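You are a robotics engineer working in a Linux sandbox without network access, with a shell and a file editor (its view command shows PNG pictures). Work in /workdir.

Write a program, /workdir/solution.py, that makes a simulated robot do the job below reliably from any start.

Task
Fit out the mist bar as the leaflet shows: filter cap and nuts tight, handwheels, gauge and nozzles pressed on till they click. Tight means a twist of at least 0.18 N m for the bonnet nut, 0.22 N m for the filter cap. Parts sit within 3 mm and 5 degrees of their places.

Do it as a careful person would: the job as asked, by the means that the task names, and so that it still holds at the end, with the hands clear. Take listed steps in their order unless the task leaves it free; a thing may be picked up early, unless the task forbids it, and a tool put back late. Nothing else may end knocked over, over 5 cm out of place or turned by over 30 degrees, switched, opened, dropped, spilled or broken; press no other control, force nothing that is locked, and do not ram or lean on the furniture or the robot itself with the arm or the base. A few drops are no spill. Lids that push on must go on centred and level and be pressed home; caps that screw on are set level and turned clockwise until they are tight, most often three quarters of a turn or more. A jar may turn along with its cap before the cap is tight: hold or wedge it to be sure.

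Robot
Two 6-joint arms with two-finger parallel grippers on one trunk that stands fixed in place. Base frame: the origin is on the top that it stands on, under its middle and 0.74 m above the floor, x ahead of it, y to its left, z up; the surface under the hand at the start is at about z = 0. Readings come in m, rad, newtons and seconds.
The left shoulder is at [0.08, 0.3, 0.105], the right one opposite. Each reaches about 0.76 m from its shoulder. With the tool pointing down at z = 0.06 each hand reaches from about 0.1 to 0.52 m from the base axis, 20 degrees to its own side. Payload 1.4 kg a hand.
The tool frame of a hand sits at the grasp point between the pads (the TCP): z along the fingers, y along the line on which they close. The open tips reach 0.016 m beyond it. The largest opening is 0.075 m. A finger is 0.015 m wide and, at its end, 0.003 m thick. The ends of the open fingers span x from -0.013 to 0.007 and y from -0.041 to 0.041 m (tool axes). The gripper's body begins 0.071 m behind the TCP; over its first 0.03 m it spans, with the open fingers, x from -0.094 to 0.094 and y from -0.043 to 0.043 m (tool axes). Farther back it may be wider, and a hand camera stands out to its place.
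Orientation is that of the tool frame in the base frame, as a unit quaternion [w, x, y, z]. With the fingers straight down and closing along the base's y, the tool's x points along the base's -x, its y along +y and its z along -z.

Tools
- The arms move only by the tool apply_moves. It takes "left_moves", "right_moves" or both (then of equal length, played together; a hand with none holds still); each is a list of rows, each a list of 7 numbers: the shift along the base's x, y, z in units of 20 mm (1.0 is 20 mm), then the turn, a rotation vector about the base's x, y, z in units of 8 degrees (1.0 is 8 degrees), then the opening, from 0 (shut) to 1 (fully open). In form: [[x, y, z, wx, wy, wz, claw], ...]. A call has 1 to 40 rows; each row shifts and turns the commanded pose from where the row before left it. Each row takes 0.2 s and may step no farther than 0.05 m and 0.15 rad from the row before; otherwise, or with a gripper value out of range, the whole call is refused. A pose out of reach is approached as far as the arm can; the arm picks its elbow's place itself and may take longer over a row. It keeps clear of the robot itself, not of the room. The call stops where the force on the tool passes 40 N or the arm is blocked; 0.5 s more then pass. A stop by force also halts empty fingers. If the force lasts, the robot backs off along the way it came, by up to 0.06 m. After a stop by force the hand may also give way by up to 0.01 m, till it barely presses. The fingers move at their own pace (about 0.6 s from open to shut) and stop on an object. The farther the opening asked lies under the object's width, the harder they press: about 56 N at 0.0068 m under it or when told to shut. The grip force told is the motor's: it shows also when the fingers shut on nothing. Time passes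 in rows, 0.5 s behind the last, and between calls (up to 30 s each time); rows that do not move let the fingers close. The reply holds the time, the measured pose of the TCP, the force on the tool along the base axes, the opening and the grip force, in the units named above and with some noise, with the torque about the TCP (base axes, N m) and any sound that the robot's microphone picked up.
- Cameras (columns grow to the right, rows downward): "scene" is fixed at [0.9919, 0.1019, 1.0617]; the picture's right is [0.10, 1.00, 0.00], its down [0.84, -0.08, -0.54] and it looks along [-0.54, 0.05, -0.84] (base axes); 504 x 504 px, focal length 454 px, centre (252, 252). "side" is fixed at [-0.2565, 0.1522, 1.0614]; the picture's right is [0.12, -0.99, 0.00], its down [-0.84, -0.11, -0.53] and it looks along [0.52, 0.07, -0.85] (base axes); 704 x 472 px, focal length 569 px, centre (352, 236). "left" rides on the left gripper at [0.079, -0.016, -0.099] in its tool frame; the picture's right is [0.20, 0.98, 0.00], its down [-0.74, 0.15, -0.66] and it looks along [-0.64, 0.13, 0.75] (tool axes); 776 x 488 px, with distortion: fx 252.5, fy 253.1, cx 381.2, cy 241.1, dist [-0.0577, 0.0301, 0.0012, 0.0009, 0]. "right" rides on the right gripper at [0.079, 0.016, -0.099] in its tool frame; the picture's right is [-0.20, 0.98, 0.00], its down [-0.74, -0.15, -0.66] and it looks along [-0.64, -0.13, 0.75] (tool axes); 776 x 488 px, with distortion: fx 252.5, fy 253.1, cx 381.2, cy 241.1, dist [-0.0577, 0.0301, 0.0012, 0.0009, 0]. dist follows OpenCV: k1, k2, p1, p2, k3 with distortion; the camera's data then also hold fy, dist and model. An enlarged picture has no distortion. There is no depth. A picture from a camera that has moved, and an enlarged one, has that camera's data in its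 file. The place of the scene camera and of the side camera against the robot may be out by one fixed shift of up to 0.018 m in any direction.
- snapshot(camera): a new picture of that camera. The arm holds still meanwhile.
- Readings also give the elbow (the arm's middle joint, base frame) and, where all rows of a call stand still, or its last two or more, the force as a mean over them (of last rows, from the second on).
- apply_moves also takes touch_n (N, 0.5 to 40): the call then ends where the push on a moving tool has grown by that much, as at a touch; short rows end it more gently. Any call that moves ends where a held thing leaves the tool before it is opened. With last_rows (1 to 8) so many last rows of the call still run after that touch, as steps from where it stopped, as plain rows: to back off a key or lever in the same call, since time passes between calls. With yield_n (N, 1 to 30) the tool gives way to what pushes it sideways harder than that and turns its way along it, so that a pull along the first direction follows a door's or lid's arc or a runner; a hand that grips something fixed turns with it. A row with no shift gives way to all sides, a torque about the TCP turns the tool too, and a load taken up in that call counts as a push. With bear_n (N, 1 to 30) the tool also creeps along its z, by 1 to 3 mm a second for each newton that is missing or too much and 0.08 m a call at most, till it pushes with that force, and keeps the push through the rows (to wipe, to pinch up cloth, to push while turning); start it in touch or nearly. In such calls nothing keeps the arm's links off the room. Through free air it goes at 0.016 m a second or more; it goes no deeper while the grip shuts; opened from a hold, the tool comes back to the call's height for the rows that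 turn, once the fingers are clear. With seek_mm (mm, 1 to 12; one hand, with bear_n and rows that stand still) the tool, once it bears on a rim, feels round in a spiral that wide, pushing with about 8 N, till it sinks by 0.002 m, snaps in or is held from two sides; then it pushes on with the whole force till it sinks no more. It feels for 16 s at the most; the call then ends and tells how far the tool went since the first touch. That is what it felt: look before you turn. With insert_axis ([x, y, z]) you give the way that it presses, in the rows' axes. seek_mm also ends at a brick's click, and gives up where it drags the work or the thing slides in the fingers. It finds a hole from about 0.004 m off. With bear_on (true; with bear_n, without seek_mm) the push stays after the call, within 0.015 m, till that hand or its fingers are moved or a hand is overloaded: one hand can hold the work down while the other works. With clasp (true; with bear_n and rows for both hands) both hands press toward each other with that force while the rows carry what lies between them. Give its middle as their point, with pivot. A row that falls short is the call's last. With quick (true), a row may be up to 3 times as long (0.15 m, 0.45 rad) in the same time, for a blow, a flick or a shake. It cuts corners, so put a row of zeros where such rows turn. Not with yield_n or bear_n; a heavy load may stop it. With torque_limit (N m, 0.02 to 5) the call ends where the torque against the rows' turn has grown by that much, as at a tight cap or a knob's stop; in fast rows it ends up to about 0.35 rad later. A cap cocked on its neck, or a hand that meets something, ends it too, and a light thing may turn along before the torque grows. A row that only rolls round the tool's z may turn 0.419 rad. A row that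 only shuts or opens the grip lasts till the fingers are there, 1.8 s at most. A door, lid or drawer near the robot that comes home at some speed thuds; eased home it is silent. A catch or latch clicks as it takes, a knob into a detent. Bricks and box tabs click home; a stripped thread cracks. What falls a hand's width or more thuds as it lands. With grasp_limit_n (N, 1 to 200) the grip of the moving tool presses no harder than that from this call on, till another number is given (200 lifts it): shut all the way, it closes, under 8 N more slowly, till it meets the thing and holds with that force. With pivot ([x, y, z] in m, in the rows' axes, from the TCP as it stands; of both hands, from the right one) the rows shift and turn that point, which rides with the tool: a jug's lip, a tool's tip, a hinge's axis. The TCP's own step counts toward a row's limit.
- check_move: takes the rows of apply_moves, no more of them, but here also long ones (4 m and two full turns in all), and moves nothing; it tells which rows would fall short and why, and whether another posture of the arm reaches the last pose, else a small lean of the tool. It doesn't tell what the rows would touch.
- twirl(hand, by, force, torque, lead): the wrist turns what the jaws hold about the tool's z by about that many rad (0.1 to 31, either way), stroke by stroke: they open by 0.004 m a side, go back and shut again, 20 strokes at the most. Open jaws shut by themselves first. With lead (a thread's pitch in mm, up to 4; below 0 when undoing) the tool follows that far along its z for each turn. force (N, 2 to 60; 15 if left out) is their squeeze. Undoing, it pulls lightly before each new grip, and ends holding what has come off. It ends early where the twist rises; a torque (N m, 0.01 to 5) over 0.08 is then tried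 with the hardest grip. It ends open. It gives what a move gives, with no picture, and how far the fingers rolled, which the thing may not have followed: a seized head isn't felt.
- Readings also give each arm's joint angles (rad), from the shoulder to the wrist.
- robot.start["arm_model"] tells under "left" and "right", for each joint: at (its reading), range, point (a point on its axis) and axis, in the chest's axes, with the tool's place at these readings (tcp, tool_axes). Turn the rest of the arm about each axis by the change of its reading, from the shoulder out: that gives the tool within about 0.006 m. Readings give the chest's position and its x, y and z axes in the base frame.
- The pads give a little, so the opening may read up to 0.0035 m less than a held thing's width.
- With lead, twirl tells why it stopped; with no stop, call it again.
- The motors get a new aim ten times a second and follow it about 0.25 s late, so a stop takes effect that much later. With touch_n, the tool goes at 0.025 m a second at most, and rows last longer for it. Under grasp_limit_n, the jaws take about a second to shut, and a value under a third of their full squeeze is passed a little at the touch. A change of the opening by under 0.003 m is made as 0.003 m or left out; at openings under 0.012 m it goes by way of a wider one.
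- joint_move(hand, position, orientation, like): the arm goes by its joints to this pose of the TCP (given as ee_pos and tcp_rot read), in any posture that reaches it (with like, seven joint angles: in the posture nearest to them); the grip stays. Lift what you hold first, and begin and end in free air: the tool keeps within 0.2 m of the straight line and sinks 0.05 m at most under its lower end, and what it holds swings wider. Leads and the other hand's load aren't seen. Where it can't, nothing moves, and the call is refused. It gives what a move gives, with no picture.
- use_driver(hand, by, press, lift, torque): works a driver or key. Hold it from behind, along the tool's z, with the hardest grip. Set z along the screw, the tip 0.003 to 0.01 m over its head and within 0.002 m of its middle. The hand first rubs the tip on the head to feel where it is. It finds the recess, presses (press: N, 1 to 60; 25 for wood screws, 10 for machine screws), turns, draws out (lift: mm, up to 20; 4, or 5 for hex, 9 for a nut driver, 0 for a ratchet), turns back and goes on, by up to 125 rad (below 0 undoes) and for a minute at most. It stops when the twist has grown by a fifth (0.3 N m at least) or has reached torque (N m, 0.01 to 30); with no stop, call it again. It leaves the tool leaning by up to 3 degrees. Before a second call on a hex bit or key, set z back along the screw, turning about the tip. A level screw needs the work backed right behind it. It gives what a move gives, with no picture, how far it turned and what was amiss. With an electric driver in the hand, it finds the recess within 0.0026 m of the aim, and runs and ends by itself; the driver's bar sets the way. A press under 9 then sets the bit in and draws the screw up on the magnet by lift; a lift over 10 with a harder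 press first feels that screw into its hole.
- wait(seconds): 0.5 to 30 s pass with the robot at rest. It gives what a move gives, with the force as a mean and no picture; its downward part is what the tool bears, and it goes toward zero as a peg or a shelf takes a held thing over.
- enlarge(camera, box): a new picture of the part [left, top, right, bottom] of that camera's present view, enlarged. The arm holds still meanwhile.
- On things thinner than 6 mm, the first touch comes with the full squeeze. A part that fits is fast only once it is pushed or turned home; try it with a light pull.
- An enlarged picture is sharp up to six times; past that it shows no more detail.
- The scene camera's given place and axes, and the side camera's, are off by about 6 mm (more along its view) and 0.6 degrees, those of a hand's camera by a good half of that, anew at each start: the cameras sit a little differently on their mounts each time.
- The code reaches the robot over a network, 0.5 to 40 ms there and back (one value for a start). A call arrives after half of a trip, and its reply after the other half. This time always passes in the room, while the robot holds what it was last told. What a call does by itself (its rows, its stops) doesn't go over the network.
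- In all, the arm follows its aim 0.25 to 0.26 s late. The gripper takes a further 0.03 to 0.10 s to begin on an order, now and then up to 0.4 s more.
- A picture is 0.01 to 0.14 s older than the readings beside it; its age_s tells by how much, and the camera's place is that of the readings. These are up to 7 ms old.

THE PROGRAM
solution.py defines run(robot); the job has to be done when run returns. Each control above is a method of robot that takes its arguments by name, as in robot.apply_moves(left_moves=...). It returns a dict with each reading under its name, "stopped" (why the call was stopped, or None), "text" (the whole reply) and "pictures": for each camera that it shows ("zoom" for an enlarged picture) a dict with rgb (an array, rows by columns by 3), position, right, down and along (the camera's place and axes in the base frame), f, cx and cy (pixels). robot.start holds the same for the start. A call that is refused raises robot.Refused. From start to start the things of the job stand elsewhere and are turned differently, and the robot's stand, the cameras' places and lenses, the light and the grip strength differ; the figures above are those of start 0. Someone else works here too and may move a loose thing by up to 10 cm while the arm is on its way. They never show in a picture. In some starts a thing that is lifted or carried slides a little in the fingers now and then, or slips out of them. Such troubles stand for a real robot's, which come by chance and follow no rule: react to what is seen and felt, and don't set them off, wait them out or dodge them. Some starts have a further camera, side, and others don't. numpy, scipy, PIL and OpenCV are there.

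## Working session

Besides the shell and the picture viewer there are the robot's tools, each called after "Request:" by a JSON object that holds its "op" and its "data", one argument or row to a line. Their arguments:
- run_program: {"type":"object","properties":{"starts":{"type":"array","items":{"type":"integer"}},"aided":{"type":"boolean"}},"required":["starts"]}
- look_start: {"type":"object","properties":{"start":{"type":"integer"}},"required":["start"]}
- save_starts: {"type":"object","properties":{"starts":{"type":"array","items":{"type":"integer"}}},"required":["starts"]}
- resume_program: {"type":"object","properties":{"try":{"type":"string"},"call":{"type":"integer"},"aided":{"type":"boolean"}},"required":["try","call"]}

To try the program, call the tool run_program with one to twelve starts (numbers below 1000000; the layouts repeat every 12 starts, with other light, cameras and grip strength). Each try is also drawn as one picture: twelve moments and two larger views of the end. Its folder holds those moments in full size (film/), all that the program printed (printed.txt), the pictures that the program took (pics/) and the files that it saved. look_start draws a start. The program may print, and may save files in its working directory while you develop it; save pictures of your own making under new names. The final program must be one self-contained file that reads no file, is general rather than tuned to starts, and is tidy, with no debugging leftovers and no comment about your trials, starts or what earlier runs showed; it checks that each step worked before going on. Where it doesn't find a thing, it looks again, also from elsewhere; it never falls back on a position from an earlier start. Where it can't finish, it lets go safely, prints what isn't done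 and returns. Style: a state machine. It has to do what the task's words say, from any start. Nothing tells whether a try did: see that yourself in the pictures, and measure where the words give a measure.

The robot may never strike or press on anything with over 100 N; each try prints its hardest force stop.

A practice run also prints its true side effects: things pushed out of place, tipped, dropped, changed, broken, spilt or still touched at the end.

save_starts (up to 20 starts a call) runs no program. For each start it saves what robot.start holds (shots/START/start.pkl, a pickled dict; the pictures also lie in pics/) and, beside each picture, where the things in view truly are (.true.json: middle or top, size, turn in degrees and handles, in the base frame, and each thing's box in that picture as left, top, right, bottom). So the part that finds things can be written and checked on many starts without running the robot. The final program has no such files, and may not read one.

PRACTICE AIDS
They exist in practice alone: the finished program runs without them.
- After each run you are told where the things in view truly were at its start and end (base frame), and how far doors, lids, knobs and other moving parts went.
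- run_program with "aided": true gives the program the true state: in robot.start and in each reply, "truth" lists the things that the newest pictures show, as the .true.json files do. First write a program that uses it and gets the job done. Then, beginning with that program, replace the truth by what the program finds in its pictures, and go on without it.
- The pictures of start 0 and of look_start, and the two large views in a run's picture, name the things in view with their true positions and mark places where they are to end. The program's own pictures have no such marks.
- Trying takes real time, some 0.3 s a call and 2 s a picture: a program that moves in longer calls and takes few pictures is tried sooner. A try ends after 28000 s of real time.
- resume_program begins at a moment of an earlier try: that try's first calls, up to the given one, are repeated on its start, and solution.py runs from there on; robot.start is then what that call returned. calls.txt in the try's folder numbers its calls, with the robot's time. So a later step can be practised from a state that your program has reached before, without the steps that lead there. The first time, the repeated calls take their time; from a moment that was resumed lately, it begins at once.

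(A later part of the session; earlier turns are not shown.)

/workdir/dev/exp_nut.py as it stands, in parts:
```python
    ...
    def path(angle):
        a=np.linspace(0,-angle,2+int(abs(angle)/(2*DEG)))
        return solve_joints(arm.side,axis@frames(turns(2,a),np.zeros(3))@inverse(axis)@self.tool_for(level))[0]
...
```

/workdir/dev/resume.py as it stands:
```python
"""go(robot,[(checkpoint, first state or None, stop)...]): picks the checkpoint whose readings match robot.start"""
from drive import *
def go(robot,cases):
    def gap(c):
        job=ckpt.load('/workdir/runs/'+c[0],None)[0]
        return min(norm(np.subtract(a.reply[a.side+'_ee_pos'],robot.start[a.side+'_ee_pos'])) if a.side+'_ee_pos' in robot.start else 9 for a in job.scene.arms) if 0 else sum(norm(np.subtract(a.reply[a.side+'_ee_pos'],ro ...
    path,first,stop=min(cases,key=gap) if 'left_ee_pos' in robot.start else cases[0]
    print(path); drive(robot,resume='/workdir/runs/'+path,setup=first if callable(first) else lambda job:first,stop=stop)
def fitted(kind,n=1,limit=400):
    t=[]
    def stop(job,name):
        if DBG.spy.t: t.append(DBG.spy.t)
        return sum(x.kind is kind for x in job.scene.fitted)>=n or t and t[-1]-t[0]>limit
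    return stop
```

```bash
cd /workdir; cat src/l_job.py
```

```text
# ---------------------------------------------------------------- the job

SQUEEZE = {SCREEN: 25, RING: 25}
FIRMEST = {"lay": 12, "screw": 4, "press": 32}
PITCH, STROKE, FREE_TURN, TIGHT = 2 * MM, 30 * DEG, 990 * DEG, 0.38


class Job:
    """The state machine. Each state does one thing, checks it, and returns the state to go on with."""

    def __init__(self, robot):
        self.robot, self.scene = robot, Scene(robot)
        self.survey, self.chance = Survey(self.scene), np.random.default_rng(2)
        self.todo, self.undone, self.tries = [list(step) for step in STEPS], [], collections.Counter()
        self.move, self.seat, self.tool, self.unchecked = None, None, None, []
        self.slip, self.placed, self.felt = np.eye(4), False, False
        self.level, self.turned, self.ahead, self.sweep, self.twists = 0.0, 0.0, 0.0, 0.0, []

    def run(self):
        state = self.look_round
        while state:
            try:
                state = state()
            except self.robot.Refused:
                state = self.choose if self.may("refusal", 4) else self.finish if state != self.finish else None

    def may(self, what, most, within=None):
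        """Counts a try at something for the present seat, or within one move, and tells whether it is still allowed."""
        self.tries[within or self.seat, what] += 1
        return self.tries[within or self.seat, what] <= most

    # ------------------------------------------------------------ what to do next

    def look_round(self):
        if not (self.survey.find_bar() and self.survey.calibrate()):
            return self.look_round if self.may("survey", 1) else self.finish
        for count in range(12):
            if count >= 4 and self.survey.complete():
                break
            self.survey.look_further()
        note('known', count, [(k.name, len(self.scene.all_of(k))) for k in FIXTURES + PARTS if len(self.scene.all_of(k)) != k.count])  #D
        self.scene.floor, self.unchecked = 0, [thing for thing in self.scene.loose if thing.kind in PARTS]
        return self.choose

    def choose(self):
        scene = self.scene
        if any(arm.held for arm in scene.arms):
            return self.set_aside
        if self.unchecked:
            return self.rescue
        self.todo = [step for step in self.todo if step]
        if not self.todo:
            return self.finish
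        self.seat = max(self.todo[0], key=lambda seat: min(norm((scene.bar @ seat.pose)[:3, 3] - shoulder(side)) for side in SIDES))
        self.move = plan_move(scene, self.seat, self.chance) or plan_clearing(scene, self.seat.kind, self.chance)
        if self.move is None:
            note('no move for', self.seat.kind.name, [t.middle * 1e3 for t in scene.all_of(self.seat.kind)])  #D
            return self.search
        m = self.move  #D
        note('MOVE', m.thing.kind.name, m.thing.middle * 1e3, m.arm.side, 'tilt', m.pick.grasps.tilt[m.grasp] / DEG, 'h', m.pick.grasps.pinch[m.grasp] * 1e3, 'skew', m.pick.skew / DEG, 'cost', m.cost, 'seat' if m.seat else 'table', (m.seat or m.put).pose[:3, 3] * 1e3)  #D
        return self.approach if self.may("move", 12) else self.give_up

    def rescue(self):
        """Before anything is fitted, moves a part away from where it would later be hemmed in."""
        thing = self.unchecked[-1]
        self.move = plan_rescue(self.scene, thing, self.chance) if thing in self.scene.loose and self.may("rescue", 6, thing) else None
        if self.move:
            m = self.move  #D
            note('MOVE', m.thing.kind.name, m.thing.middle * 1e3, m.arm.side, 'tilt', m.pick.grasps.tilt[m.grasp] / DEG, 'skew', m.pick.skew / DEG, 'cost', m.cost, 'RESCUE', m.put.pose[:3, 3] * 1e3)  #D
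            return self.approach
        self.unchecked.pop()
        return self.choose

    def search(self):
        """Looks for a part that is missing, or more closely at those for which there is no grasp."""
        scene, kind = self.scene, self.seat.kind
        if not self.may("search", 16):
            return self.give_up
        count, known = self.tries[self.seat, "search"], scene.all_of(kind)
        if count > 3:
            scene.astray.add(kind)
        if count % 6 == 0:
            scene.unseen = np.maximum(scene.unseen, 0.6)
        self.survey.look_further(np.array([known[count // 2 % len(known)].middle]) if known and count % 2 else None)
        return self.choose

    def give_up(self):
        """Leaves out the present seat, and what would have to go on top of it."""
        left = [seat for step in self.todo for seat in step if norm(seat.pose[:2, 3] - self.seat.pose[:2, 3]) < MM]
        note('GIVE UP', [seat.kind.name for seat in left])  #D
        self.undone += left
        self.todo = [[seat for seat in step if seat not in left] for step in self.todo]
        return self.choose

    def finish(self):
        if self.move and self.move.arm.held:
            self.leave()
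        for arm in self.scene.arms:
            self.park(arm)
        left = self.undone + [seat for step in self.todo for seat in step]
        print("Not done: " + ", ".join(seat.kind.name for seat in left) if left else "All parts are fitted.")

    def park(self, arm):
        return np.abs(arm.joints - PARKED).max() < 0.15 or Room(self.scene, arm).travel(PARKED)

    def hover(self, arm, tool, then=None):
        """Takes the tool to a pose by a free way, if it may then go straight on to another."""
        joints, inside = arm.solve(tool)
        onward = [] if then is None else [(arm.line_to(then, tool), SLOW)]
        return inside > 0 and Room(self.scene, arm).travel(joints, onward, rest=3)

    # ------------------------------------------------------------ picking up

    def approach(self):
        move = self.move
        arm, self.tool = move.arm, move.pick.tool(move.grasp)
        self.park(self.scene.other(arm))
        arm.anchor()
        if Room(self.scene, arm).clear(arm.joints[None], hand_balls(arm.side, move.pick.opening))[0][0] > 4 * MM or self.park(arm):
            arm.grip(move.pick.opening)
        if self.hover(arm, arm.raised(self.tool, RISE), self.tool):
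            return self.aim
        note('NO WAY')  #D
        arm.failures.append((self.tool, 8))
        self.tries[self.seat, "move"] -= 0.75
        return self.choose

    def aim(self):
        """Measures the part and its neighbours from above it, and checks that the grasp is still a good one."""
        scene, move = self.scene, self.move
        arm, thing, planned = move.arm, move.thing, move.pick.tool(move.grasp)
        for count in range(4):
            view = scene.look(arm, thing.middle, 0.075)
            scene.see_bar(view)
            found = scene.find_again(view, thing)
            shot(view, 'pick', [thing])  #D
            if not found:
                arm.failures.append((planned, 2))
                return self.look_back
            if count == 0:
                scene.notice(view, sure=thing)
            wanted = levelled(thing.pose) @ inverse(move.pick.pose) @ planned
            note('seen', (wanted - planned)[:3, 3] * 1e3, 'slip', (view.slip @ wanted - wanted)[:3, 3] * 1e3, 'arm off', step_between(arm.raised(view.slip @ wanted, RISE), arm.pose) * 1e3)  #D
            if norm(step_between(planned, wanted) * [1, 1, 1, 0.2, 0.2, 0.2]) > 0.03 or not move.pick.allows(scene, thing, wanted, move.grasp):
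                return self.choose
            self.slip, wanted = view.slip, view.slip @ wanted
            self.tool, off = arm.unswung(wanted, (0, 0, 0.009)), norm((arm.raised(wanted, RISE) - arm.pose)[:2, 3])
            if off < 6 * MM and (self.tool is not wanted or count == 3):
                if Room(scene, arm).permits((arm.line_to(self.tool), SLOW)):
                    return self.reach_ring if thing.kind is RING else self.reach
                break
            if not (self.hover(arm, arm.raised(wanted, RISE)) if off > 0.01 else arm.go(arm.raised(wanted, RISE), rest=3)):
                break
        arm.failures.append((planned, 8))
        return self.choose

    def look_back(self):
        """Looks round for a part that isn't where it was."""
        scene, arm, thing = self.scene, self.move.arm, self.move.thing
        note('NOT THERE')  #D
        thing.blur, thing.sightings, thing.absences = 0.01, 0, thing.absences + 1
        scene.notice(scene.look(arm))
        if thing in scene.loose and thing.absences > 2:
            scene.loose.remove(thing)
        scene.miss(thing.middle)
        self.survey.look_further(np.array([thing.middle]))
        return self.choose

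    def reach(self):
        """Brings the open fingers down round the part, the last bit by feel."""
        move = self.move
        arm, lying = move.arm, move.thing.lying
        goal = carry(self.tool, TIP) - (4 if move.pick.grasps.endwise else 1.5 * lying) * MM * UP
        if arm.solve(self.tool)[0][2] < STRETCHED and not lying:
            there = arm.creep(TIP, goal)
        else:
            above, near = arm.raised(self.tool, 0.8 * RISE), arm.raised(self.tool, arm.doubt_in_height(self.tool))
            arm.follow((arm.line_to(above), 0.012), (arm.line_to(near, above), 0.008))
            note('near', (carry(arm.pose, TIP) - goal) * 1e3, 'for', (near - self.tool)[2, 3] * 1e3)  #D
            arm.nudge(TIP, goal, 1.2 * MM)
            arm.dip(TIP, carry(arm.pose, TIP)[2] - goal[2])
            there = carry(arm.pose, TIP)[2] < carry(self.tool, TIP)[2] + 7.5 * MM
        note('down', (carry(arm.pose, TIP) - goal) * 1e3, step_between(self.tool, arm.pose)[3:] / DEG)  #D
        shot(self.scene.look(arm, move.thing.middle, 0.05, slip=self.slip), 'down', [move.thing]) if move.pick.grasps.endwise else 0  #D
        return self.grasp if there else self.missed

    def reach_ring(self):
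        """Brings one fingertip down inside the ring and one outside it, till they stand on what it lies on."""
        scene, move = self.scene, self.move
        arm, ring = move.arm, move.thing
        for aside in np.array([0.6, -0.4, 1.6]) * MM:
            arm.go(arm.raised(self.tool, 0.019 if move.pick.skew else 0.0095), 0.01, rest=3)
            before, view = carry(self.slip, ring.middle), scene.look(arm, ring.middle, 0.045, slip=self.slip)
            scene.find_again(view, ring)
            self.slip, middle = view.slip, carry(view.slip, ring.middle)
            self.tool = shifted(self.tool, middle - before)
            out = unit((carry(self.tool, CORNER) - middle) * [1, 1, 0])
            ground = carry(self.tool, CORNER) + aside * out
            arm.nudge(CORNER, ground + 4.5 * MM * UP, 0.4 * MM)
            arm.dip(CORNER, carry(arm.pose, CORNER)[2] - ground[2] + 3 * MM)
            note('ring tip', (carry(arm.pose, CORNER) - ground) @ np.c_[out, np.cross(UP, out), UP] * 1e3, 'moved', (middle - before) * 1e3)  #D
            shot(scene.look(arm, ring.middle, 0.045, slip=self.slip), 'tip', [ring])  #D
            if carry(arm.pose, CORNER)[2] < ground[2] + 3.3 * MM:
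                return self.grasp
        return self.missed

    def grasp(self):
        """Shuts the fingers, lifts the part and checks that it has come along."""
        scene, move = self.scene, self.move
        arm, thing, grasps, tool = move.arm, move.thing, move.pick.grasps, move.arm.pose
        arm.grip(0, grasp_limit_n=30 if grasps.endwise else SQUEEZE.get(thing.kind, 55))
        width = grasps.width[move.grasp]
        note('gap', arm.gap * 1e3, 'width', width * 1e3, 'force', arm.reply[arm.side + '_grasp_force'], step_between(tool, arm.pose) * 1e3)  #D
        if not -min(4 * MM, 0.4 * width) < arm.gap + 1.2 * MM - width < min(4 * MM, 0.4 * width) + 0.025 * abs(move.pick.skew):
            return self.missed
        planned, pinch = grasps.in_tool[move.grasp], grasps.pinch[move.grasp] * UP
        seen = planned if move.pick.skew else inverse(tool) @ self.slip @ levelled(thing.pose)
        place = carry(seen, pinch) * [1, 0, 1] + carry(planned, pinch) * [0, 1, 0]
        swing = turn_onto(unit(planned[:3, 2] * [1, 0, 1]), unit(seen[:3, 2] * [1, 0, 1]))
        thing.in_tool = frame(swing @ planned[:3, :3], place) @ frame(None, -pinch)
        thing.planned, thing.width, arm.held = planned, min(arm.gap, width), thing
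        scene.loose.remove(thing)
        arm.go(arm.raised(arm.pose, RISE), 0.012, free=False)
        if self.sight() or self.holds():
            return self.bring
        arm.held = None
        scene.loose.append(thing)
        return self.missed

    def holds(self):
        arm = self.move.arm
        return arm.gap > min(0.6 * arm.held.width, 6 * MM)

    def missed(self):
        move = self.move
        note('MISSED')  #D
        move.arm.failures.append((self.tool, 3))
        move.arm.grip(move.pick.opening)
        move.arm.go(move.arm.raised(move.arm.pose, max((self.tool - move.arm.pose)[2, 3] + RISE, 0)), 0.012, free=False)
        found = self.scene.find_again(self.scene.look(move.arm, move.thing.middle, 0.075, slip=self.slip), move.thing)
        if not found:
            self.scene.astray.add(move.thing.kind)
        return self.choose if found else self.look_back

    def lost(self):
        """Looks for a part that has left the fingers."""
        scene, arm, thing = self.scene, self.move.arm, self.move.thing
        note('LOST', arm.gap * 1e3)  #D
        places = np.array([thing.middle, arm.pose[:3, 3]]) * [1, 1, 0]
        arm.held = None
        arm.follow(free=False, rest=0)
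        scene.astray.add(thing.kind)
        for place in np.linspace(*places, 4):
            scene.miss(place, 0.16)
        self.survey.look_further(places[1:])
        self.survey.look_further()
        return self.choose

    # ------------------------------------------------------------ carrying

    def goal(self):
        """The pose in which the held part is to end, as the arm's own readings have it."""
        move = self.move
        return shifted(self.slip @ self.scene.bar @ move.seat.pose, move.parallax) if move.seat else move.put.pose

    def foot(self):
        """Where the held part's foot is against its goal, and how its axis leans."""
        part = inverse(self.goal()) @ self.move.arm.pose @ self.move.thing.in_tool
        return np.r_[part[:3, 3], part[:2, 2]]

    def tool_for(self, height, like=None):
        """The pose of the tool, near another, that holds the part in line over its goal with its foot so much higher."""
        goal, in_tool = shifted(self.goal(), height * UP), self.move.thing.in_tool
        part = (self.move.arm.pose if like is None else like) @ in_tool
        return frame(turn_onto(part[:3, 2], goal[:3, 2]) @ part[:3, :3], goal[:3, 3]) @ inverse(in_tool)

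    def sight(self, seat=None):
        """Measures the held part, and the post of a seat, in one picture. Tells whether the part is there."""
        scene, move = self.scene, self.move
        points = carry(move.arm.pose @ move.thing.in_tool, move.thing.kind.skin.points)
        if seat:
            points = np.r_[points, [carry(self.goal(), (min(seat.entry - 0.035, 0.03) - seat.home) * UP)]]
< truncated lines 285-358 >
...pose, -arm.pose[2, 3] * UP))
        free = np.minimum(np.minimum(*room.clear(path, room.tool_balls())), arm.inside(path)) > 0
        arm.follow((np.r_[[arm.joints], path[np.cumprod(free) > 0]], SLOW), free=False)
        thing.pose, self.slip = arm.pose @ thing.in_tool, np.eye(4)
        on_neck = thing.kind is RING and self.move.seat and norm(self.foot()[:2]) < 0.02
        self.let_go()
        return self.inspect_ring if on_neck else self.loosen

    def put_down(self):
        """Sets the part on the table."""
        scene, move = self.scene, self.move
        arm, thing = move.arm, move.thing
        self.sight()
        if not self.holds():
            return self.lost
        if self.slid():
            return self.rethink
        arm.go(self.tool_for(2 * MM + arm.doubt_in_height(self.tool_for(0))), 0.006, rest=3)
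        arm.dip(thing.in_tool[:3, 3], (arm.pose @ thing.in_tool - self.goal())[2, 3] + 9 * MM)
        note('put down', (arm.pose @ thing.in_tool - self.goal())[:3, 3] * 1e3)  #D
        thing.pose = shifted(levelled(move.put.pose), (arm.pose @ thing.in_tool - self.goal())[:3, 3] * [1, 1, 0])
        thing.blur, thing.level = 3 * MM, thing.middle[2]
        scene.loose.append(thing)
        self.let_go()
        if scene.find_again(scene.look(arm, thing.middle, 0.075), thing):
            return self.choose
        scene.astray.add(thing.kind)
        return self.look_back

    def let_go(self):
        arm = self.move.arm
        arm.follow(free=False, rest=0)
        arm.grip(max(self.move.put.opening, 0.011))
        arm.held = None
        arm.go(shifted(arm.pose, self.move.put.rise * UP), 0.012, free=False)

    # ------------------------------------------------------------ fitting

    def align(self):
        """Brings the part's foot over the mouth of its seat."""
        move = self.move
        arm, seat, mouth = move.arm, move.seat, move.seat.entry - move.seat.home
        for _ in range(6):
            seen = self.sight(seat)
            if not self.holds():
                return self.lost
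            if self.slid():
                return self.rethink
            if not seen and not self.may("part unseen", 2, move):
                return self.baulk
            foot = self.foot()
            off, lean, height = norm(foot[:2]), norm(foot[3:]), foot[2] - mouth
            if seen and off < 3.5 * MM and lean < 2 * DEG and 2 * MM < height < 9 * MM:
                break
            level = mouth + 5 * MM if off < 3.5 * MM or seat.over == seat.entry else max(foot[2], mouth + 5 * MM)
            arm.go(arm.unswung(self.tool_for(level), move.thing.in_tool[:3, 3]), 0.008, rest=3)
        else:
            if not self.may("out of line", 1, move) or off > 6 * MM:
                return self.baulk
        if not self.placed and self.may("seat unseen", 4):
            return self.baulk
        return self.lay_ring if seat.kind is RING else self.enter

    def enter(self):
        """Aims the foot finely and lowers it into the mouth."""
        move = self.move
        arm, seat, foot = move.arm, move.seat, move.thing.in_tool[:3, 3]
        mouth, misses = seat.entry - seat.home, self.tries[move, "miss"]
        aside = 1.5 * MM * (misses > 1) * rot_z(2.4 * misses)[0]
        arm.nudge(foot, carry(self.goal(), (mouth - MM) * UP + aside), 0.5 * MM)
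        note('nudged', self.foot() * 1e3)  #D
        arm.dip(foot, self.foot()[2] - mouth + 5.5 * MM)
        note('dipped', self.foot() * 1e3, 'depth', (mouth - self.foot()[2]) * 1e3)  #D
        if self.foot()[2] > mouth - 2.6 * MM:
            arm.go(shifted(arm.pose, -2.5 * MM * UP), 0.004, free=False, push=pushing(carry(arm.pose, foot), 4))
            note('pushed', self.foot() * 1e3, 'depth', (mouth - self.foot()[2]) * 1e3)  #D
        return self.push_home if self.foot()[2] < mouth - 2.6 * MM and norm(self.foot()[:2]) < 5 * MM else self.back_off

    def back_off(self):
        """Lifts a part that has missed the mouth. As its foot stood on the rim, what it seemed to be higher or lower
        than that tells by how much the camera misjudges its distance."""
        move = self.move
        arm, seat, mouth = move.arm, move.seat, move.seat.entry - move.seat.home
        if self.sight(seat) and abs(self.foot()[2] - mouth) < 4.5 * MM:
            line = unit(carry(arm.pose, move.thing.in_tool[:3, 3]) - (arm.pose @ arm.camera_in_tool())[:3, 3])
            move.parallax += line * (self.foot()[2] - mouth + 0.5 * MM) / min(line[2], -0.6)
            note('parallax', move.parallax * 1e3, self.foot() * 1e3)  #D
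        arm.go(shifted(arm.pose, (mouth + 7 * MM - self.foot()[2]) * UP), 0.006, free=False)
        return self.align if self.may("miss", 4, move) else self.baulk

    def lay_ring(self):
        """Hooks the ring's far side over the neck, draws it up against that and lets it slide down."""
        move = self.move
        arm, seat = move.arm, move.seat
        mouth, centre = seat.entry - seat.home, move.thing.in_tool[:3, 3]
        far = unit((carry(arm.pose, centre) - carry(arm.pose, CORNER)) * [1, 1, 0])
        level = self.tool_for(mouth + 9 * MM)
        pivot = carry(level, CORNER)
        arm.go(frame(rot_vec(np.cross(UP, far) * 7 * DEG), pivot + far * MM) @ shifted(level, -pivot), 0.008, rest=3)
        arm.nudge(centre, carry(self.goal(), mouth * UP) + far * MM, 0.4 * MM)
        note('ring over', self.foot() * 1e3, 'far', far @ self.goal()[:3, :3], truth_of(self))  #D
        arm.dip(CORNER, carry(arm.pose, CORNER)[2] - self.goal()[2, 3] - mouth + MM)
        note('ring down', self.foot() * 1e3, 'tip', (carry(arm.pose, CORNER)[2] - self.goal()[2, 3] - mouth) * 1e3)  #D
        arm.nudge(centre, carry(self.goal(), self.foot()[2] * UP) - 1.5 * MM * far, 0.4 * MM)
        self.sight(seat)  #D
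        self.let_go()
        return self.inspect_ring

    def inspect_ring(self):
        """Looks whether the ring has slid down the neck."""
        self.move.thing.pose = self.scene.bar @ self.move.seat.pose
        seen, part = self.see_let_go()
        if not seen or norm(part[:2, 3]) > 4 * MM:
            return self.loosen
        if part[2, 3] < 7 * MM and norm(part[:2, 2]) < 9 * DEG:
            return self.accept
        return self.press_ring if norm(part[:2, 2]) > 4 * DEG and self.may("press", 3, self.move) else self.loosen

    def press_ring(self):
        """With a fingertip, presses the side of a cocked ring that has stayed on the rim down past it."""
        scene, move = self.scene, self.move
        arm, ring, station = move.arm, move.thing, seat_station(Room(scene, move.arm), move.seat)
        high = unit(-ring.pose[:3, 2] * [1, 1, 0])
        along = ((station.tools @ np.r_[CORNER, 1])[..., :3] - station.pose[:3, 3]) @ high / RING_MIDDLE
        costs = station.costs + 40 * np.abs(1 - along)
        tool = shifted(station.tools[np.unravel_index(np.argmin(costs), costs.shape)], MM * high)
        arm.grip(0, grasp_limit_n=10)
        if not np.isfinite(costs).any() or not self.hover(arm, shifted(self.slip @ tool, 0.025 * UP)):
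            return self.loosen
        self.see_let_go()
        arm.go(shifted(self.slip @ tool, 9 * MM * UP), 0.008, rest=3)
        goal = carry(self.slip @ tool, CORNER) - 0.01 * UP
        arm.nudge(CORNER, goal + 0.01 * UP, 0.5 * MM)
        arm.dip(CORNER, carry(arm.pose, CORNER)[2] - goal[2])
        note('ring pressed', (carry(arm.pose, CORNER) - goal) * 1e3)  #D
        if carry(arm.pose, CORNER)[2] > goal[2] + 3 * MM:
            arm.go(shifted(arm.pose, -4 * MM * UP), 0.004, free=False, push=pushing(goal, 4))
            note('ring pressed', (carry(arm.pose, CORNER) - goal) * 1e3)  #D
            arm.follow(free=False, rest=0)
        arm.go(shifted(self.slip @ tool, 0.03 * UP), 0.012, free=False)
        return self.inspect_ring

    def push_home(self):
        """Takes the part down its seat, and pushes harder while it sticks."""
        arm, seat, force = self.move.arm, self.move.seat, 0
        self.slip = shifted(self.slip, self.goal()[:3, :2] @ self.foot()[:2])
        arm.heard = ""
        for _ in range(30):
            height = self.foot()[2]
            step = 3 * MM if force else np.clip(height - 2 * MM, 4 * MM, 0.012)
            played = arm.go(self.tool_for(height - step), 0.005, free=False, push=pushing(self.goal()[:3, 3], force))
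            note('F', force, self.foot() * 1e3, arm.exerted()[:3], arm.heard)  #D
            force += 4 * (height - self.foot()[2] < 0.4 * step)
            astray = not played or self.foot()[2] < -0.01 or norm(self.foot()[:2]) > 7 * MM
            if "snap" in arm.heard or astray or force > FIRMEST[seat.fixing]:
                break
        self.felt = "snap" in arm.heard or seat.fixing != "press" and not astray and self.foot()[2] < (2 if seat.fixing == "lay" else 10) * MM
        if not self.felt:
            arm.follow(free=False)
            if self.sight(seat) and (norm(self.foot()[:2]) > 4 * MM or self.foot()[2] > (seat.entry - seat.home) / 2):
                return self.back_off
        return self.start_thread if seat.fixing == "screw" else self.release

    def start_thread(self):
        """Finds how far the hand can turn about the seat's axis."""
        self.level, self.turned, self.twists = self.foot()[2], 0.0, []
        room, axis = Room(self.scene, self.move.arm), frame(None, self.goal()[:3, 3])
        tools = axis @ frames(turns(2, np.outer([-1, 1], SPINS[1:23])), np.zeros(3)) @ inverse(axis) @ self.tool_for(0)
        self.ahead, behind = SPINS[np.cumprod(tool_costs(room, tools, self.move.put.opening, self.level) < 9, 1).sum(1)]
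        self.sweep = max(self.ahead + behind, 20 * DEG)
        note('thread', self.level * 1e3, 'ahead', self.ahead / DEG, 'sweep', self.sweep / DEG)  #D
        return self.screw

    def turn(self, angle, pace, **options):
        """Turns the tool clockwise about the seat's axis, at the height that the thread gives. Returns how far it went."""
        arm, axis, before = self.move.arm, frame(None, self.goal()[:3, 3]), self.move.arm.pose
        tool = self.tool_for(max(self.level - PITCH * self.turned / (2 * math.pi), 0))
        angles = np.linspace(0, -angle, 2 + int(abs(angle) / (2 * DEG)))
        arm.follow((solve_joints(arm.side, axis @ frames(turns(2, angles), np.zeros(3)) @ inverse(axis) @ tool)[0], pace), **options)
        went = angle - wrap(angle + step_between(before, arm.pose)[5])
        self.ahead -= went
        return went

    def twist(self, angle):
        """Turns the gripped part, and returns by how much the twist then exceeds that of the free thread."""
        arm = self.move.arm
        went = self.turn(angle, 0.04, free=False, push=pushing(self.goal()[:3, 3], 3))
        self.turned += went
        self.twists.append(arm.wrench[5])
        note('twist', angle / DEG, 'went', went / DEG, 'sum', self.turned / DEG, self.foot() * 1e3, 'read', arm.wrench[5], arm.heard, truth_of(self))  #D
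        return arm.wrench[5] - (np.median(self.twists[:-1]) if len(self.twists) > 3 else 0.05)

    def wind_back(self, angle):
        """Takes a new grip on the part, further back."""
        arm = self.move.arm
        arm.follow(free=False, rest=0)
        arm.grip(self.move.put.opening)
        self.turn(-min(angle, max(self.sweep - self.ahead, 0)), FAST)
        arm.grip(0, grasp_limit_n=55)

    def screw(self):
        """One short stroke, clockwise."""
        if self.ahead < 15 * DEG:
            self.wind_back(self.sweep)
        if not self.holds() or self.turned > 12 * math.pi or not self.may("stroke", 400):
            self.felt = False
            return self.release
        return self.tighten if self.twist(min(self.ahead, STROKE / 2 if self.turned > FREE_TURN else STROKE)) > 0.2 else self.screw

    def tighten(self):
        """Turns on with a fresh grip, in small steps, till the part is surely tight."""
        self.wind_back(max(45 * DEG - self.ahead, 0))
        self.felt = self.holds() and any(self.twist(step * DEG) > TIGHT for step in (8, 9, 11, 14))
        return self.release if self.felt else self.screw

    def release(self):
        move = self.move
        move.thing.pose = shifted(self.scene.bar @ move.seat.pose, max(self.foot()[2], 0) * UP * (not self.felt))
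        self.let_go()
        return self.inspect

    def see_let_go(self):
        """Measures the part that has been let go on its seat. Tells whether it is there, and its pose against its home."""
        scene, seat, thing = self.scene, self.move.seat, self.move.thing
        view = scene.look(self.move.arm, carry(self.goal(), [(0, 0, thing.kind.height), (0, 0, 0.02 - seat.home)]), 0.03, slip=self.slip)
        scene.loose.append(thing)
        if scene.see_seat(view, seat):
            self.slip = view.slip
        scene.loose.remove(thing)
        seen = scene.see_fitted(view, thing)
        part = inverse(scene.bar @ seat.pose) @ thing.pose
        note('INSPECT', thing.kind.name, 'felt', self.felt, 'seen', seen, part[:3, 3] * 1e3, part[:2, 2] / DEG, truth_of(self))  #D
        return seen, part

    def inspect(self):
        """Looks whether the part sits at its home."""
        seat, (seen, part) = self.move.seat, self.see_let_go()
        in_line = norm(part[:2, 3]) < 4 * MM and norm(part[:2, 2]) < 9 * DEG
        self.felt |= seat.fixing == "lay" and seen and part[2, 3] < 1.5 * MM
        high = part[2, 3] > (8 if seat.kind is SCREEN else 3) * MM
        doubted = seen and (high or not in_line) and seat.fixing != "press" and self.may("doubt", 2)
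        return self.accept if self.felt and not doubted else self.retake if in_line else self.loosen

    def accept(self):
        seat, thing = self.move.seat, self.move.thing
        note('FITTED', thing.kind.name)  #D
        thing.pose = seat.pose
        self.scene.fitted.append(thing)
        self.todo[0].remove(seat)
        return self.choose

    def retake(self):
        """Takes hold again of a part that stands on its seat but isn't home."""
        move = self.move
        arm, thing = move.arm, move.thing
        if not self.may("retake", 4):
            self.scene.loose.append(thing)
            return self.give_up
        thing.in_tool = thing.planned
        arm.go(self.tool_for(max(thing.pose[2, 3] - move.seat.home, 0)), 0.008, rest=3)
        arm.grip(0, grasp_limit_n=SQUEEZE.get(thing.kind, 55))
        arm.held = thing
        return self.push_home if self.holds() else self.lost

    def loosen(self):
        """Counts a part that has missed its seat among the loose things again."""
        scene, thing = self.scene, self.move.thing
        note('LOOSEN')  #D
        thing.level = thing.middle[2]
        scene.loose.append(thing)
        scene.astray.add(thing.kind)
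        return self.choose if scene.find_again(scene.look(self.move.arm, thing.middle, 0.075, slip=self.slip), thing) else self.look_back


def run(robot):
    Job(robot).run()
```

```bash
cd /workdir; cat > solution.py <<'EOF'
import sys; sys.path.insert(0,'/workdir/dev')
from resume import *
def run(robot): go(robot,[('045_start41/c0529_choose.pkl',None,fitted(CARTRIDGE,4,700))])
EOF
ls runs/045_start41/*.pkl | tail -8
```

```text
runs/045_start41/c1371_enter.pkl
runs/045_start41/c1384_push_home.pkl
runs/045_start41/c1390_release.pkl
runs/045_start41/c1393_inspect.pkl
runs/045_start41/c1394_accept.pkl
runs/045_start41/c1394_choose.pkl
runs/045_start41/c1394_finish.pkl
runs/045_start41/log.pkl
```

Request:
{"op": "resume_program", "data": {
  "try": "045_start41",
  "call": 529,
  "aided": true
}}

```text
start 41: the program ran to its end; ended at 1086 s after 92 calls; force stops 0; side effects: none; picture: runs/046_start41/film.png
truly, at the start (base frame, m): valve cartridge middle [0.827, -0.26, 0.029], turned -66.0 degrees; valve cartridge middle [0.784, -0.233, 0.029], turned -40.0 degrees; valve cartridge middle [0.622, -0.259, 0.029], turned 180.0 degrees; valve cartridge middle [0.58, -0.438, 0.029], turned -50.0 degrees; filter screen middle [0.364, 0.257, 0.031], turned 72.0 degrees; sealing ring middle [0.175, 0.059, 0.031], turned -45.0 degrees; bonnet nut middle [0.31, -0.515, 0.008], turned 113.0 degrees; red handwheel middle [0.204, -0.199, 0.008], turned 28.0 degrees; blue mist nozzle middle [0.397, -0.565, 0.009], turned -48.0 degrees; bonnet nut middle [0.364, -0.368, 0.008], turned 94.0 degrees; red handwheel middle [0.341, -0.277, 0.008], turned -55.0 degrees; orange mist nozzle middle [0.75, -0.285, 0.009], turned -4.0 degrees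; bonnet nut middle [0.405, -0.311, 0.008], turned 47.0 degrees; red handwheel middle [0.261, -0.239, 0.008], turned -106.0 degrees; orange mist nozzle middle [0.652, -0.519, 0.009], turned 55.0 degrees; bonnet nut middle [0.42, -0.471, 0.008], turned 13.0 degrees
truly, at the end (base frame, m): valve cartridge middle [0.382, -0.17, 0.07], turned -113.0 degrees; valve cartridge middle [0.431, -0.219, 0.07], turned -79.0 degrees; valve cartridge middle [0.48, -0.268, 0.07], turned -127.0 degrees; valve cartridge middle [0.53, -0.318, 0.07], turned 20.0 degrees; filter screen middle [0.287, -0.074, 0.071], turned 23.0 degrees; sealing ring middle [0.286, -0.074, 0.069], turned -39.0 degrees; bonnet nut middle [0.31, -0.515, 0.008], turned 113.0 degrees; red handwheel middle [0.204, -0.199, 0.008], turned 28.0 degrees; blue mist nozzle middle [0.397, -0.565, 0.009], turned -48.0 degrees; bonnet nut middle [0.364, -0.368, 0.008], turned 94.0 degrees; red handwheel middle [0.341, -0.277, 0.008], turned -55.0 degrees; orange mist nozzle middle [0.526, -0.448, 0.04], turned -124.0 degrees; bonnet nut middle [0.405, -0.311, 0.008], turned 47.0 degrees; red handwheel middle [0.261, -0.239, 0.008], turned -106.0 degrees; orange mist nozzle middle [0.652, -0.519, 0.009], turned 55.0 degrees; bonnet nut middle [0.42, -0.471, 0.008], turned 13.0 degrees
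045_start41/c0529_choose.pkl
```

```bash
cd /workdir; cat > solution.py <<'EOF'
import sys; sys.path.insert(0,'/workdir/dev')
from resume import *
def run(robot): go(robot,[('045_start36/c0116_choose.pkl',None,fitted(RING,1,500))])
EOF
sed -n 283,360p src/l_job.py; cat dev/drive.py dev/batch_stub.py
```

```text
        if seat:
            points = np.r_[points, [carry(self.goal(), (min(seat.entry - 0.035, 0.03) - seat.home) * UP)]]
        view = scene.look(move.arm, points, 0.014, slip=self.slip)
        seen = self.holds() and scene.see_held(view, max(abs(move.pick.skew) / 2, (15 if move.thing.kind is RING else 2) * DEG))
        if seat and scene.see_seat(view, seat):
            self.slip, self.placed = view.slip, True
        note('sight', self.foot() * 1e3 if seat else '', truth_of(self))  #D
        return seen

    def slid(self):
        """Tells whether the part sits so differently in the fingers that the way to put it has to be chosen anew."""
        thing = self.move.thing
        return norm(carry(thing.in_tool, thing.kind.middle) - carry(thing.planned, thing.kind.middle)) > 4 * MM or (
            angle_between(thing.in_tool[:3, 2], thing.planned[:3, 2]) > 6 * DEG)

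    def bring(self):
        """Carries the part to above its goal."""
        scene, move = self.scene, self.move
        arm, seat = move.arm, move.seat
        if self.slid():
            return self.rethink
        self.slip, self.placed, move.parallax = np.eye(4), False, np.zeros(3)
        lift = (move.put.pose - self.goal())[2, 3] + move.put.rise - 3 * MM
        there = self.hover(arm, self.tool_for(lift, move.put.tool(move.grasp)))
        if not self.holds():
            return self.lost
        if not there:
            return self.baulk
        if not seat:
            return self.put_down
        view = scene.look(arm)
        fit = scene.see_bar(view)
        self.slip = view.slip
        note('bar', fit and round(fit.match, 2), fit and round(fit.points), 'slip', (self.goal() - scene.bar @ seat.pose)[:3, 3] * 1e3)  #D
        return self.align

    def baulk(self):
        """Counts it against the way in which the hand stands at the goal that the part couldn't be put there."""
        note('BAULK')  #D
        self.move.arm.failures.append((self.move.put.tool(self.move.grasp), 5))
        return self.rethink

    def rethink(self):
        """Chooses anew how the hand is to stand at the goal, for the part as it now sits in the fingers."""
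        move = self.move
        arm, seat, thing, room = move.arm, move.seat, move.thing, Room(self.scene, move.arm, slack=0.5)
        bearable = move.put.best[move.grasp] + (24 if thing.kind is RING else 8)
        if seat and norm(self.foot()[:2]) < 0.03 and self.foot()[2] < seat.over - seat.home + 8 * MM:
            arm.go(shifted(arm.pose, (seat.over - seat.home + 0.012 - self.foot()[2]) * UP), 0.01, free=False)
        move.put = seat_station(room, seat) if seat else Station(room, thing.kind, move.put.pose, 0.01)
        move.grasp, thing.planned = 0, thing.in_tool
        note('rethink: cost', move.put.best[0], bearable)  #D
        return self.bring if move.put.best[0] < bearable and self.may("rethink", 4, move) else self.set_aside

    def set_aside(self):
        """Chooses a place on the table for a held part that can't go to its goal."""
        scene, move = self.scene, self.move
        arm, thing = move.arm, move.thing
        note('SET ASIDE')  #D
        as_held = frame((arm.pose @ thing.in_tool)[:3, :3])
        as_held[2, 3] = MM - carry(as_held, thing.kind.skin.points)[:, 2].min()
        thing.pose = arm.pose @ thing.in_tool
        for rests in (thing.kind.rests, [as_held]) * self.may("set aside", 3, move):
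            stations = [Station(Room(scene, arm), thing.kind, pose, 0.01) for pose, _ in free_places(scene, thing, rests, self.chance, 30)]
            if any(np.isfinite(station.best[0]) for station in stations):
                move.put = min(stations, key=lambda station: station.best[0])
                move.seat, move.grasp, thing.planned = None, 0, thing.in_tool
                self.tries[move, "rethink"] = 2
                return self.bring
        return self.leave

    def leave(self):
        """Lowers a part for which there is no good place down to whatever is under it, and lets it go."""
        arm, thing = self.move.arm, self.move.thing
        note('LEAVE')  #D
        room, path = Room(self.scene, arm), arm.line_to(shifted(arm.pose, -arm.pose[2, 3] * UP))
        free = np.minimum(np.minimum(*room.clear(path, room.tool_balls())), arm.inside(path)) > 0
        arm.follow((np.r_[[arm.joints], path[np.cumprod(free) > 0]], SLOW), free=False)
"""Practice driver: checkpoints and logs around the state machine."""
import lib,ckpt,time,traceback,os,glob
from lib import *
from spy import Spy,keep_view
def drive(robot,resume=None,stop=None,setup=None,views=False):
    R=Spy(robot); DBG.spy=R; DBG.log=open('log.txt','w'); t0=time.time(); store=[]; crashes=0
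    if resume:
        job,name,R.n=ckpt.load(resume,R)
        for a in job.scene.arms:
            if a.side+'_ee_pos' in robot.start: a.take(robot.start)
    else: job,name=Job(R),'look_round'
    if views:
        look=lib.Scene.look
        def look2(s,arm,points=None,*a,**k):
            v=look(s,arm,points,*a,**k); keep_view(v,'full' if points is None else 'zoom',store,s); store[-1]['n']=R.n; return v
        lib.Scene.look=look2
    if setup: name=setup(job) or name
    state=getattr(job,name)
    try:
        while state:
            name=state.__name__; ckpt.save((job,name,R.n),f'c{R.n:04d}_{name}.pkl'); note('>',name)
            if stop and stop(job,name): break
            try: state=state()
            except robot.Refused as e:
                note('REFUSED',str(e)[:300],traceback.format_exc()[-700:]); state=job.choose if job.may('refusal',4) else None
            except (KeyError,AttributeError,TypeError,ValueError,IndexError,NameError,AssertionError,ZeroDivisionError,np.linalg.LinAlgError):
                note('CRASH',traceback.format_exc()); print('CRASH',traceback.format_exc()[-300:]); crashes+=1
                state=job.choose if crashes<4 else None
    except Exception:
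        note(traceback.format_exc()); print(traceback.format_exc()[-600:])
    finally:
        note('real',round(time.time()-t0),'robot',round(R.spent),'cpu',round(time.process_time()))
        pickle.dump(dict(views=store,log=R.log,start=robot.start,state=job.scene.calibration.state),open('log.pkl','wb'))
import sys; sys.path.insert(0,'/workdir/dev')
from drive import *
def run(robot): drive(robot,stop=lambda job,name: DBG.spy.t>4000)
```

Request:
{"op": "resume_program", "data": {
  "try": "045_start36",
  "call": 116,
  "aided": true
}}

```text
start 36: the program ran to its end; ended at 362 s after 48 calls; force stops 0; side effects: none; picture: runs/047_start36/film.png
truly, at the start (base frame, m): valve cartridge middle [0.51, 0.036, 0.029], turned -9.0 degrees; valve cartridge middle [0.351, -0.147, 0.029], turned -65.0 degrees; valve cartridge middle [0.368, -0.069, 0.029], turned 32.0 degrees; filter screen middle [0.367, 0.513, 0.031], turned -134.0 degrees; sealing ring middle [0.75, 0.312, 0.031], turned -146.0 degrees; bonnet nut middle [0.292, 0.164, 0.008], turned -31.0 degrees; red handwheel middle [0.285, 0.283, 0.008], turned 165.0 degrees; blue mist nozzle middle [0.189, 0.042, 0.009], turned 128.0 degrees; bonnet nut middle [0.221, 0.127, 0.008], turned 142.0 degrees; red handwheel middle [0.522, 0.398, 0.008], turned 20.0 degrees; orange mist nozzle middle [0.415, -0.02, 0.009], turned -139.0 degrees; bonnet nut middle [0.155, -0.032, 0.008], turned -79.0 degrees; red handwheel middle [0.428, 0.277, 0.008], turned 141.0 degrees; orange mist nozzle middle [0.22, -0.012, 0.009], turned -20.0 degrees; bonnet nut middle [0.136, 0.209, 0.008], turned 161.0 degrees; red handwheel middle [0.468, 0.481, 0.008], turned 35.0 degrees
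truly, at the end (base frame, m): valve cartridge middle [0.51, 0.036, 0.029], turned -9.0 degrees; valve cartridge middle [0.272, 0.087, 0.029], turned 44.0 degrees; valve cartridge middle [0.351, -0.147, 0.029], turned -65.0 degrees; valve cartridge middle [0.368, -0.069, 0.029], turned 32.0 degrees; filter screen middle [0.563, 0.278, 0.071], turned -135.0 degrees; sealing ring middle [0.562, 0.28, 0.069], turned -121.0 degrees; bonnet nut middle [0.292, 0.164, 0.008], turned -31.0 degrees; red handwheel middle [0.285, 0.283, 0.008], turned 165.0 degrees; blue mist nozzle middle [0.189, 0.042, 0.009], turned 128.0 degrees; bonnet nut middle [0.221, 0.127, 0.008], turned 142.0 degrees; red handwheel middle [0.522, 0.398, 0.008], turned 20.0 degrees; orange mist nozzle middle [0.415, -0.02, 0.009], turned -139.0 degrees; bonnet nut middle [0.155, -0.032, 0.008], turned -79.0 degrees; red handwheel middle [0.428, 0.277, 0.008], turned 141.0 degrees; orange mist nozzle middle [0.22, -0.012, 0.009], turned -20.0 degrees; bonnet nut middle [0.136, 0.209, 0.008], turned 161.0 degrees
045_start36/c0116_choose.pkl
```

```bash
cd /workdir; cp dev/batch_stub.py solution.py; cp -r src dev/src_run48; df -h /workdir | tail -1; du -sh runs
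```

```text
/dev/vda        252G   20G   62G  25% /
19G	runs
```

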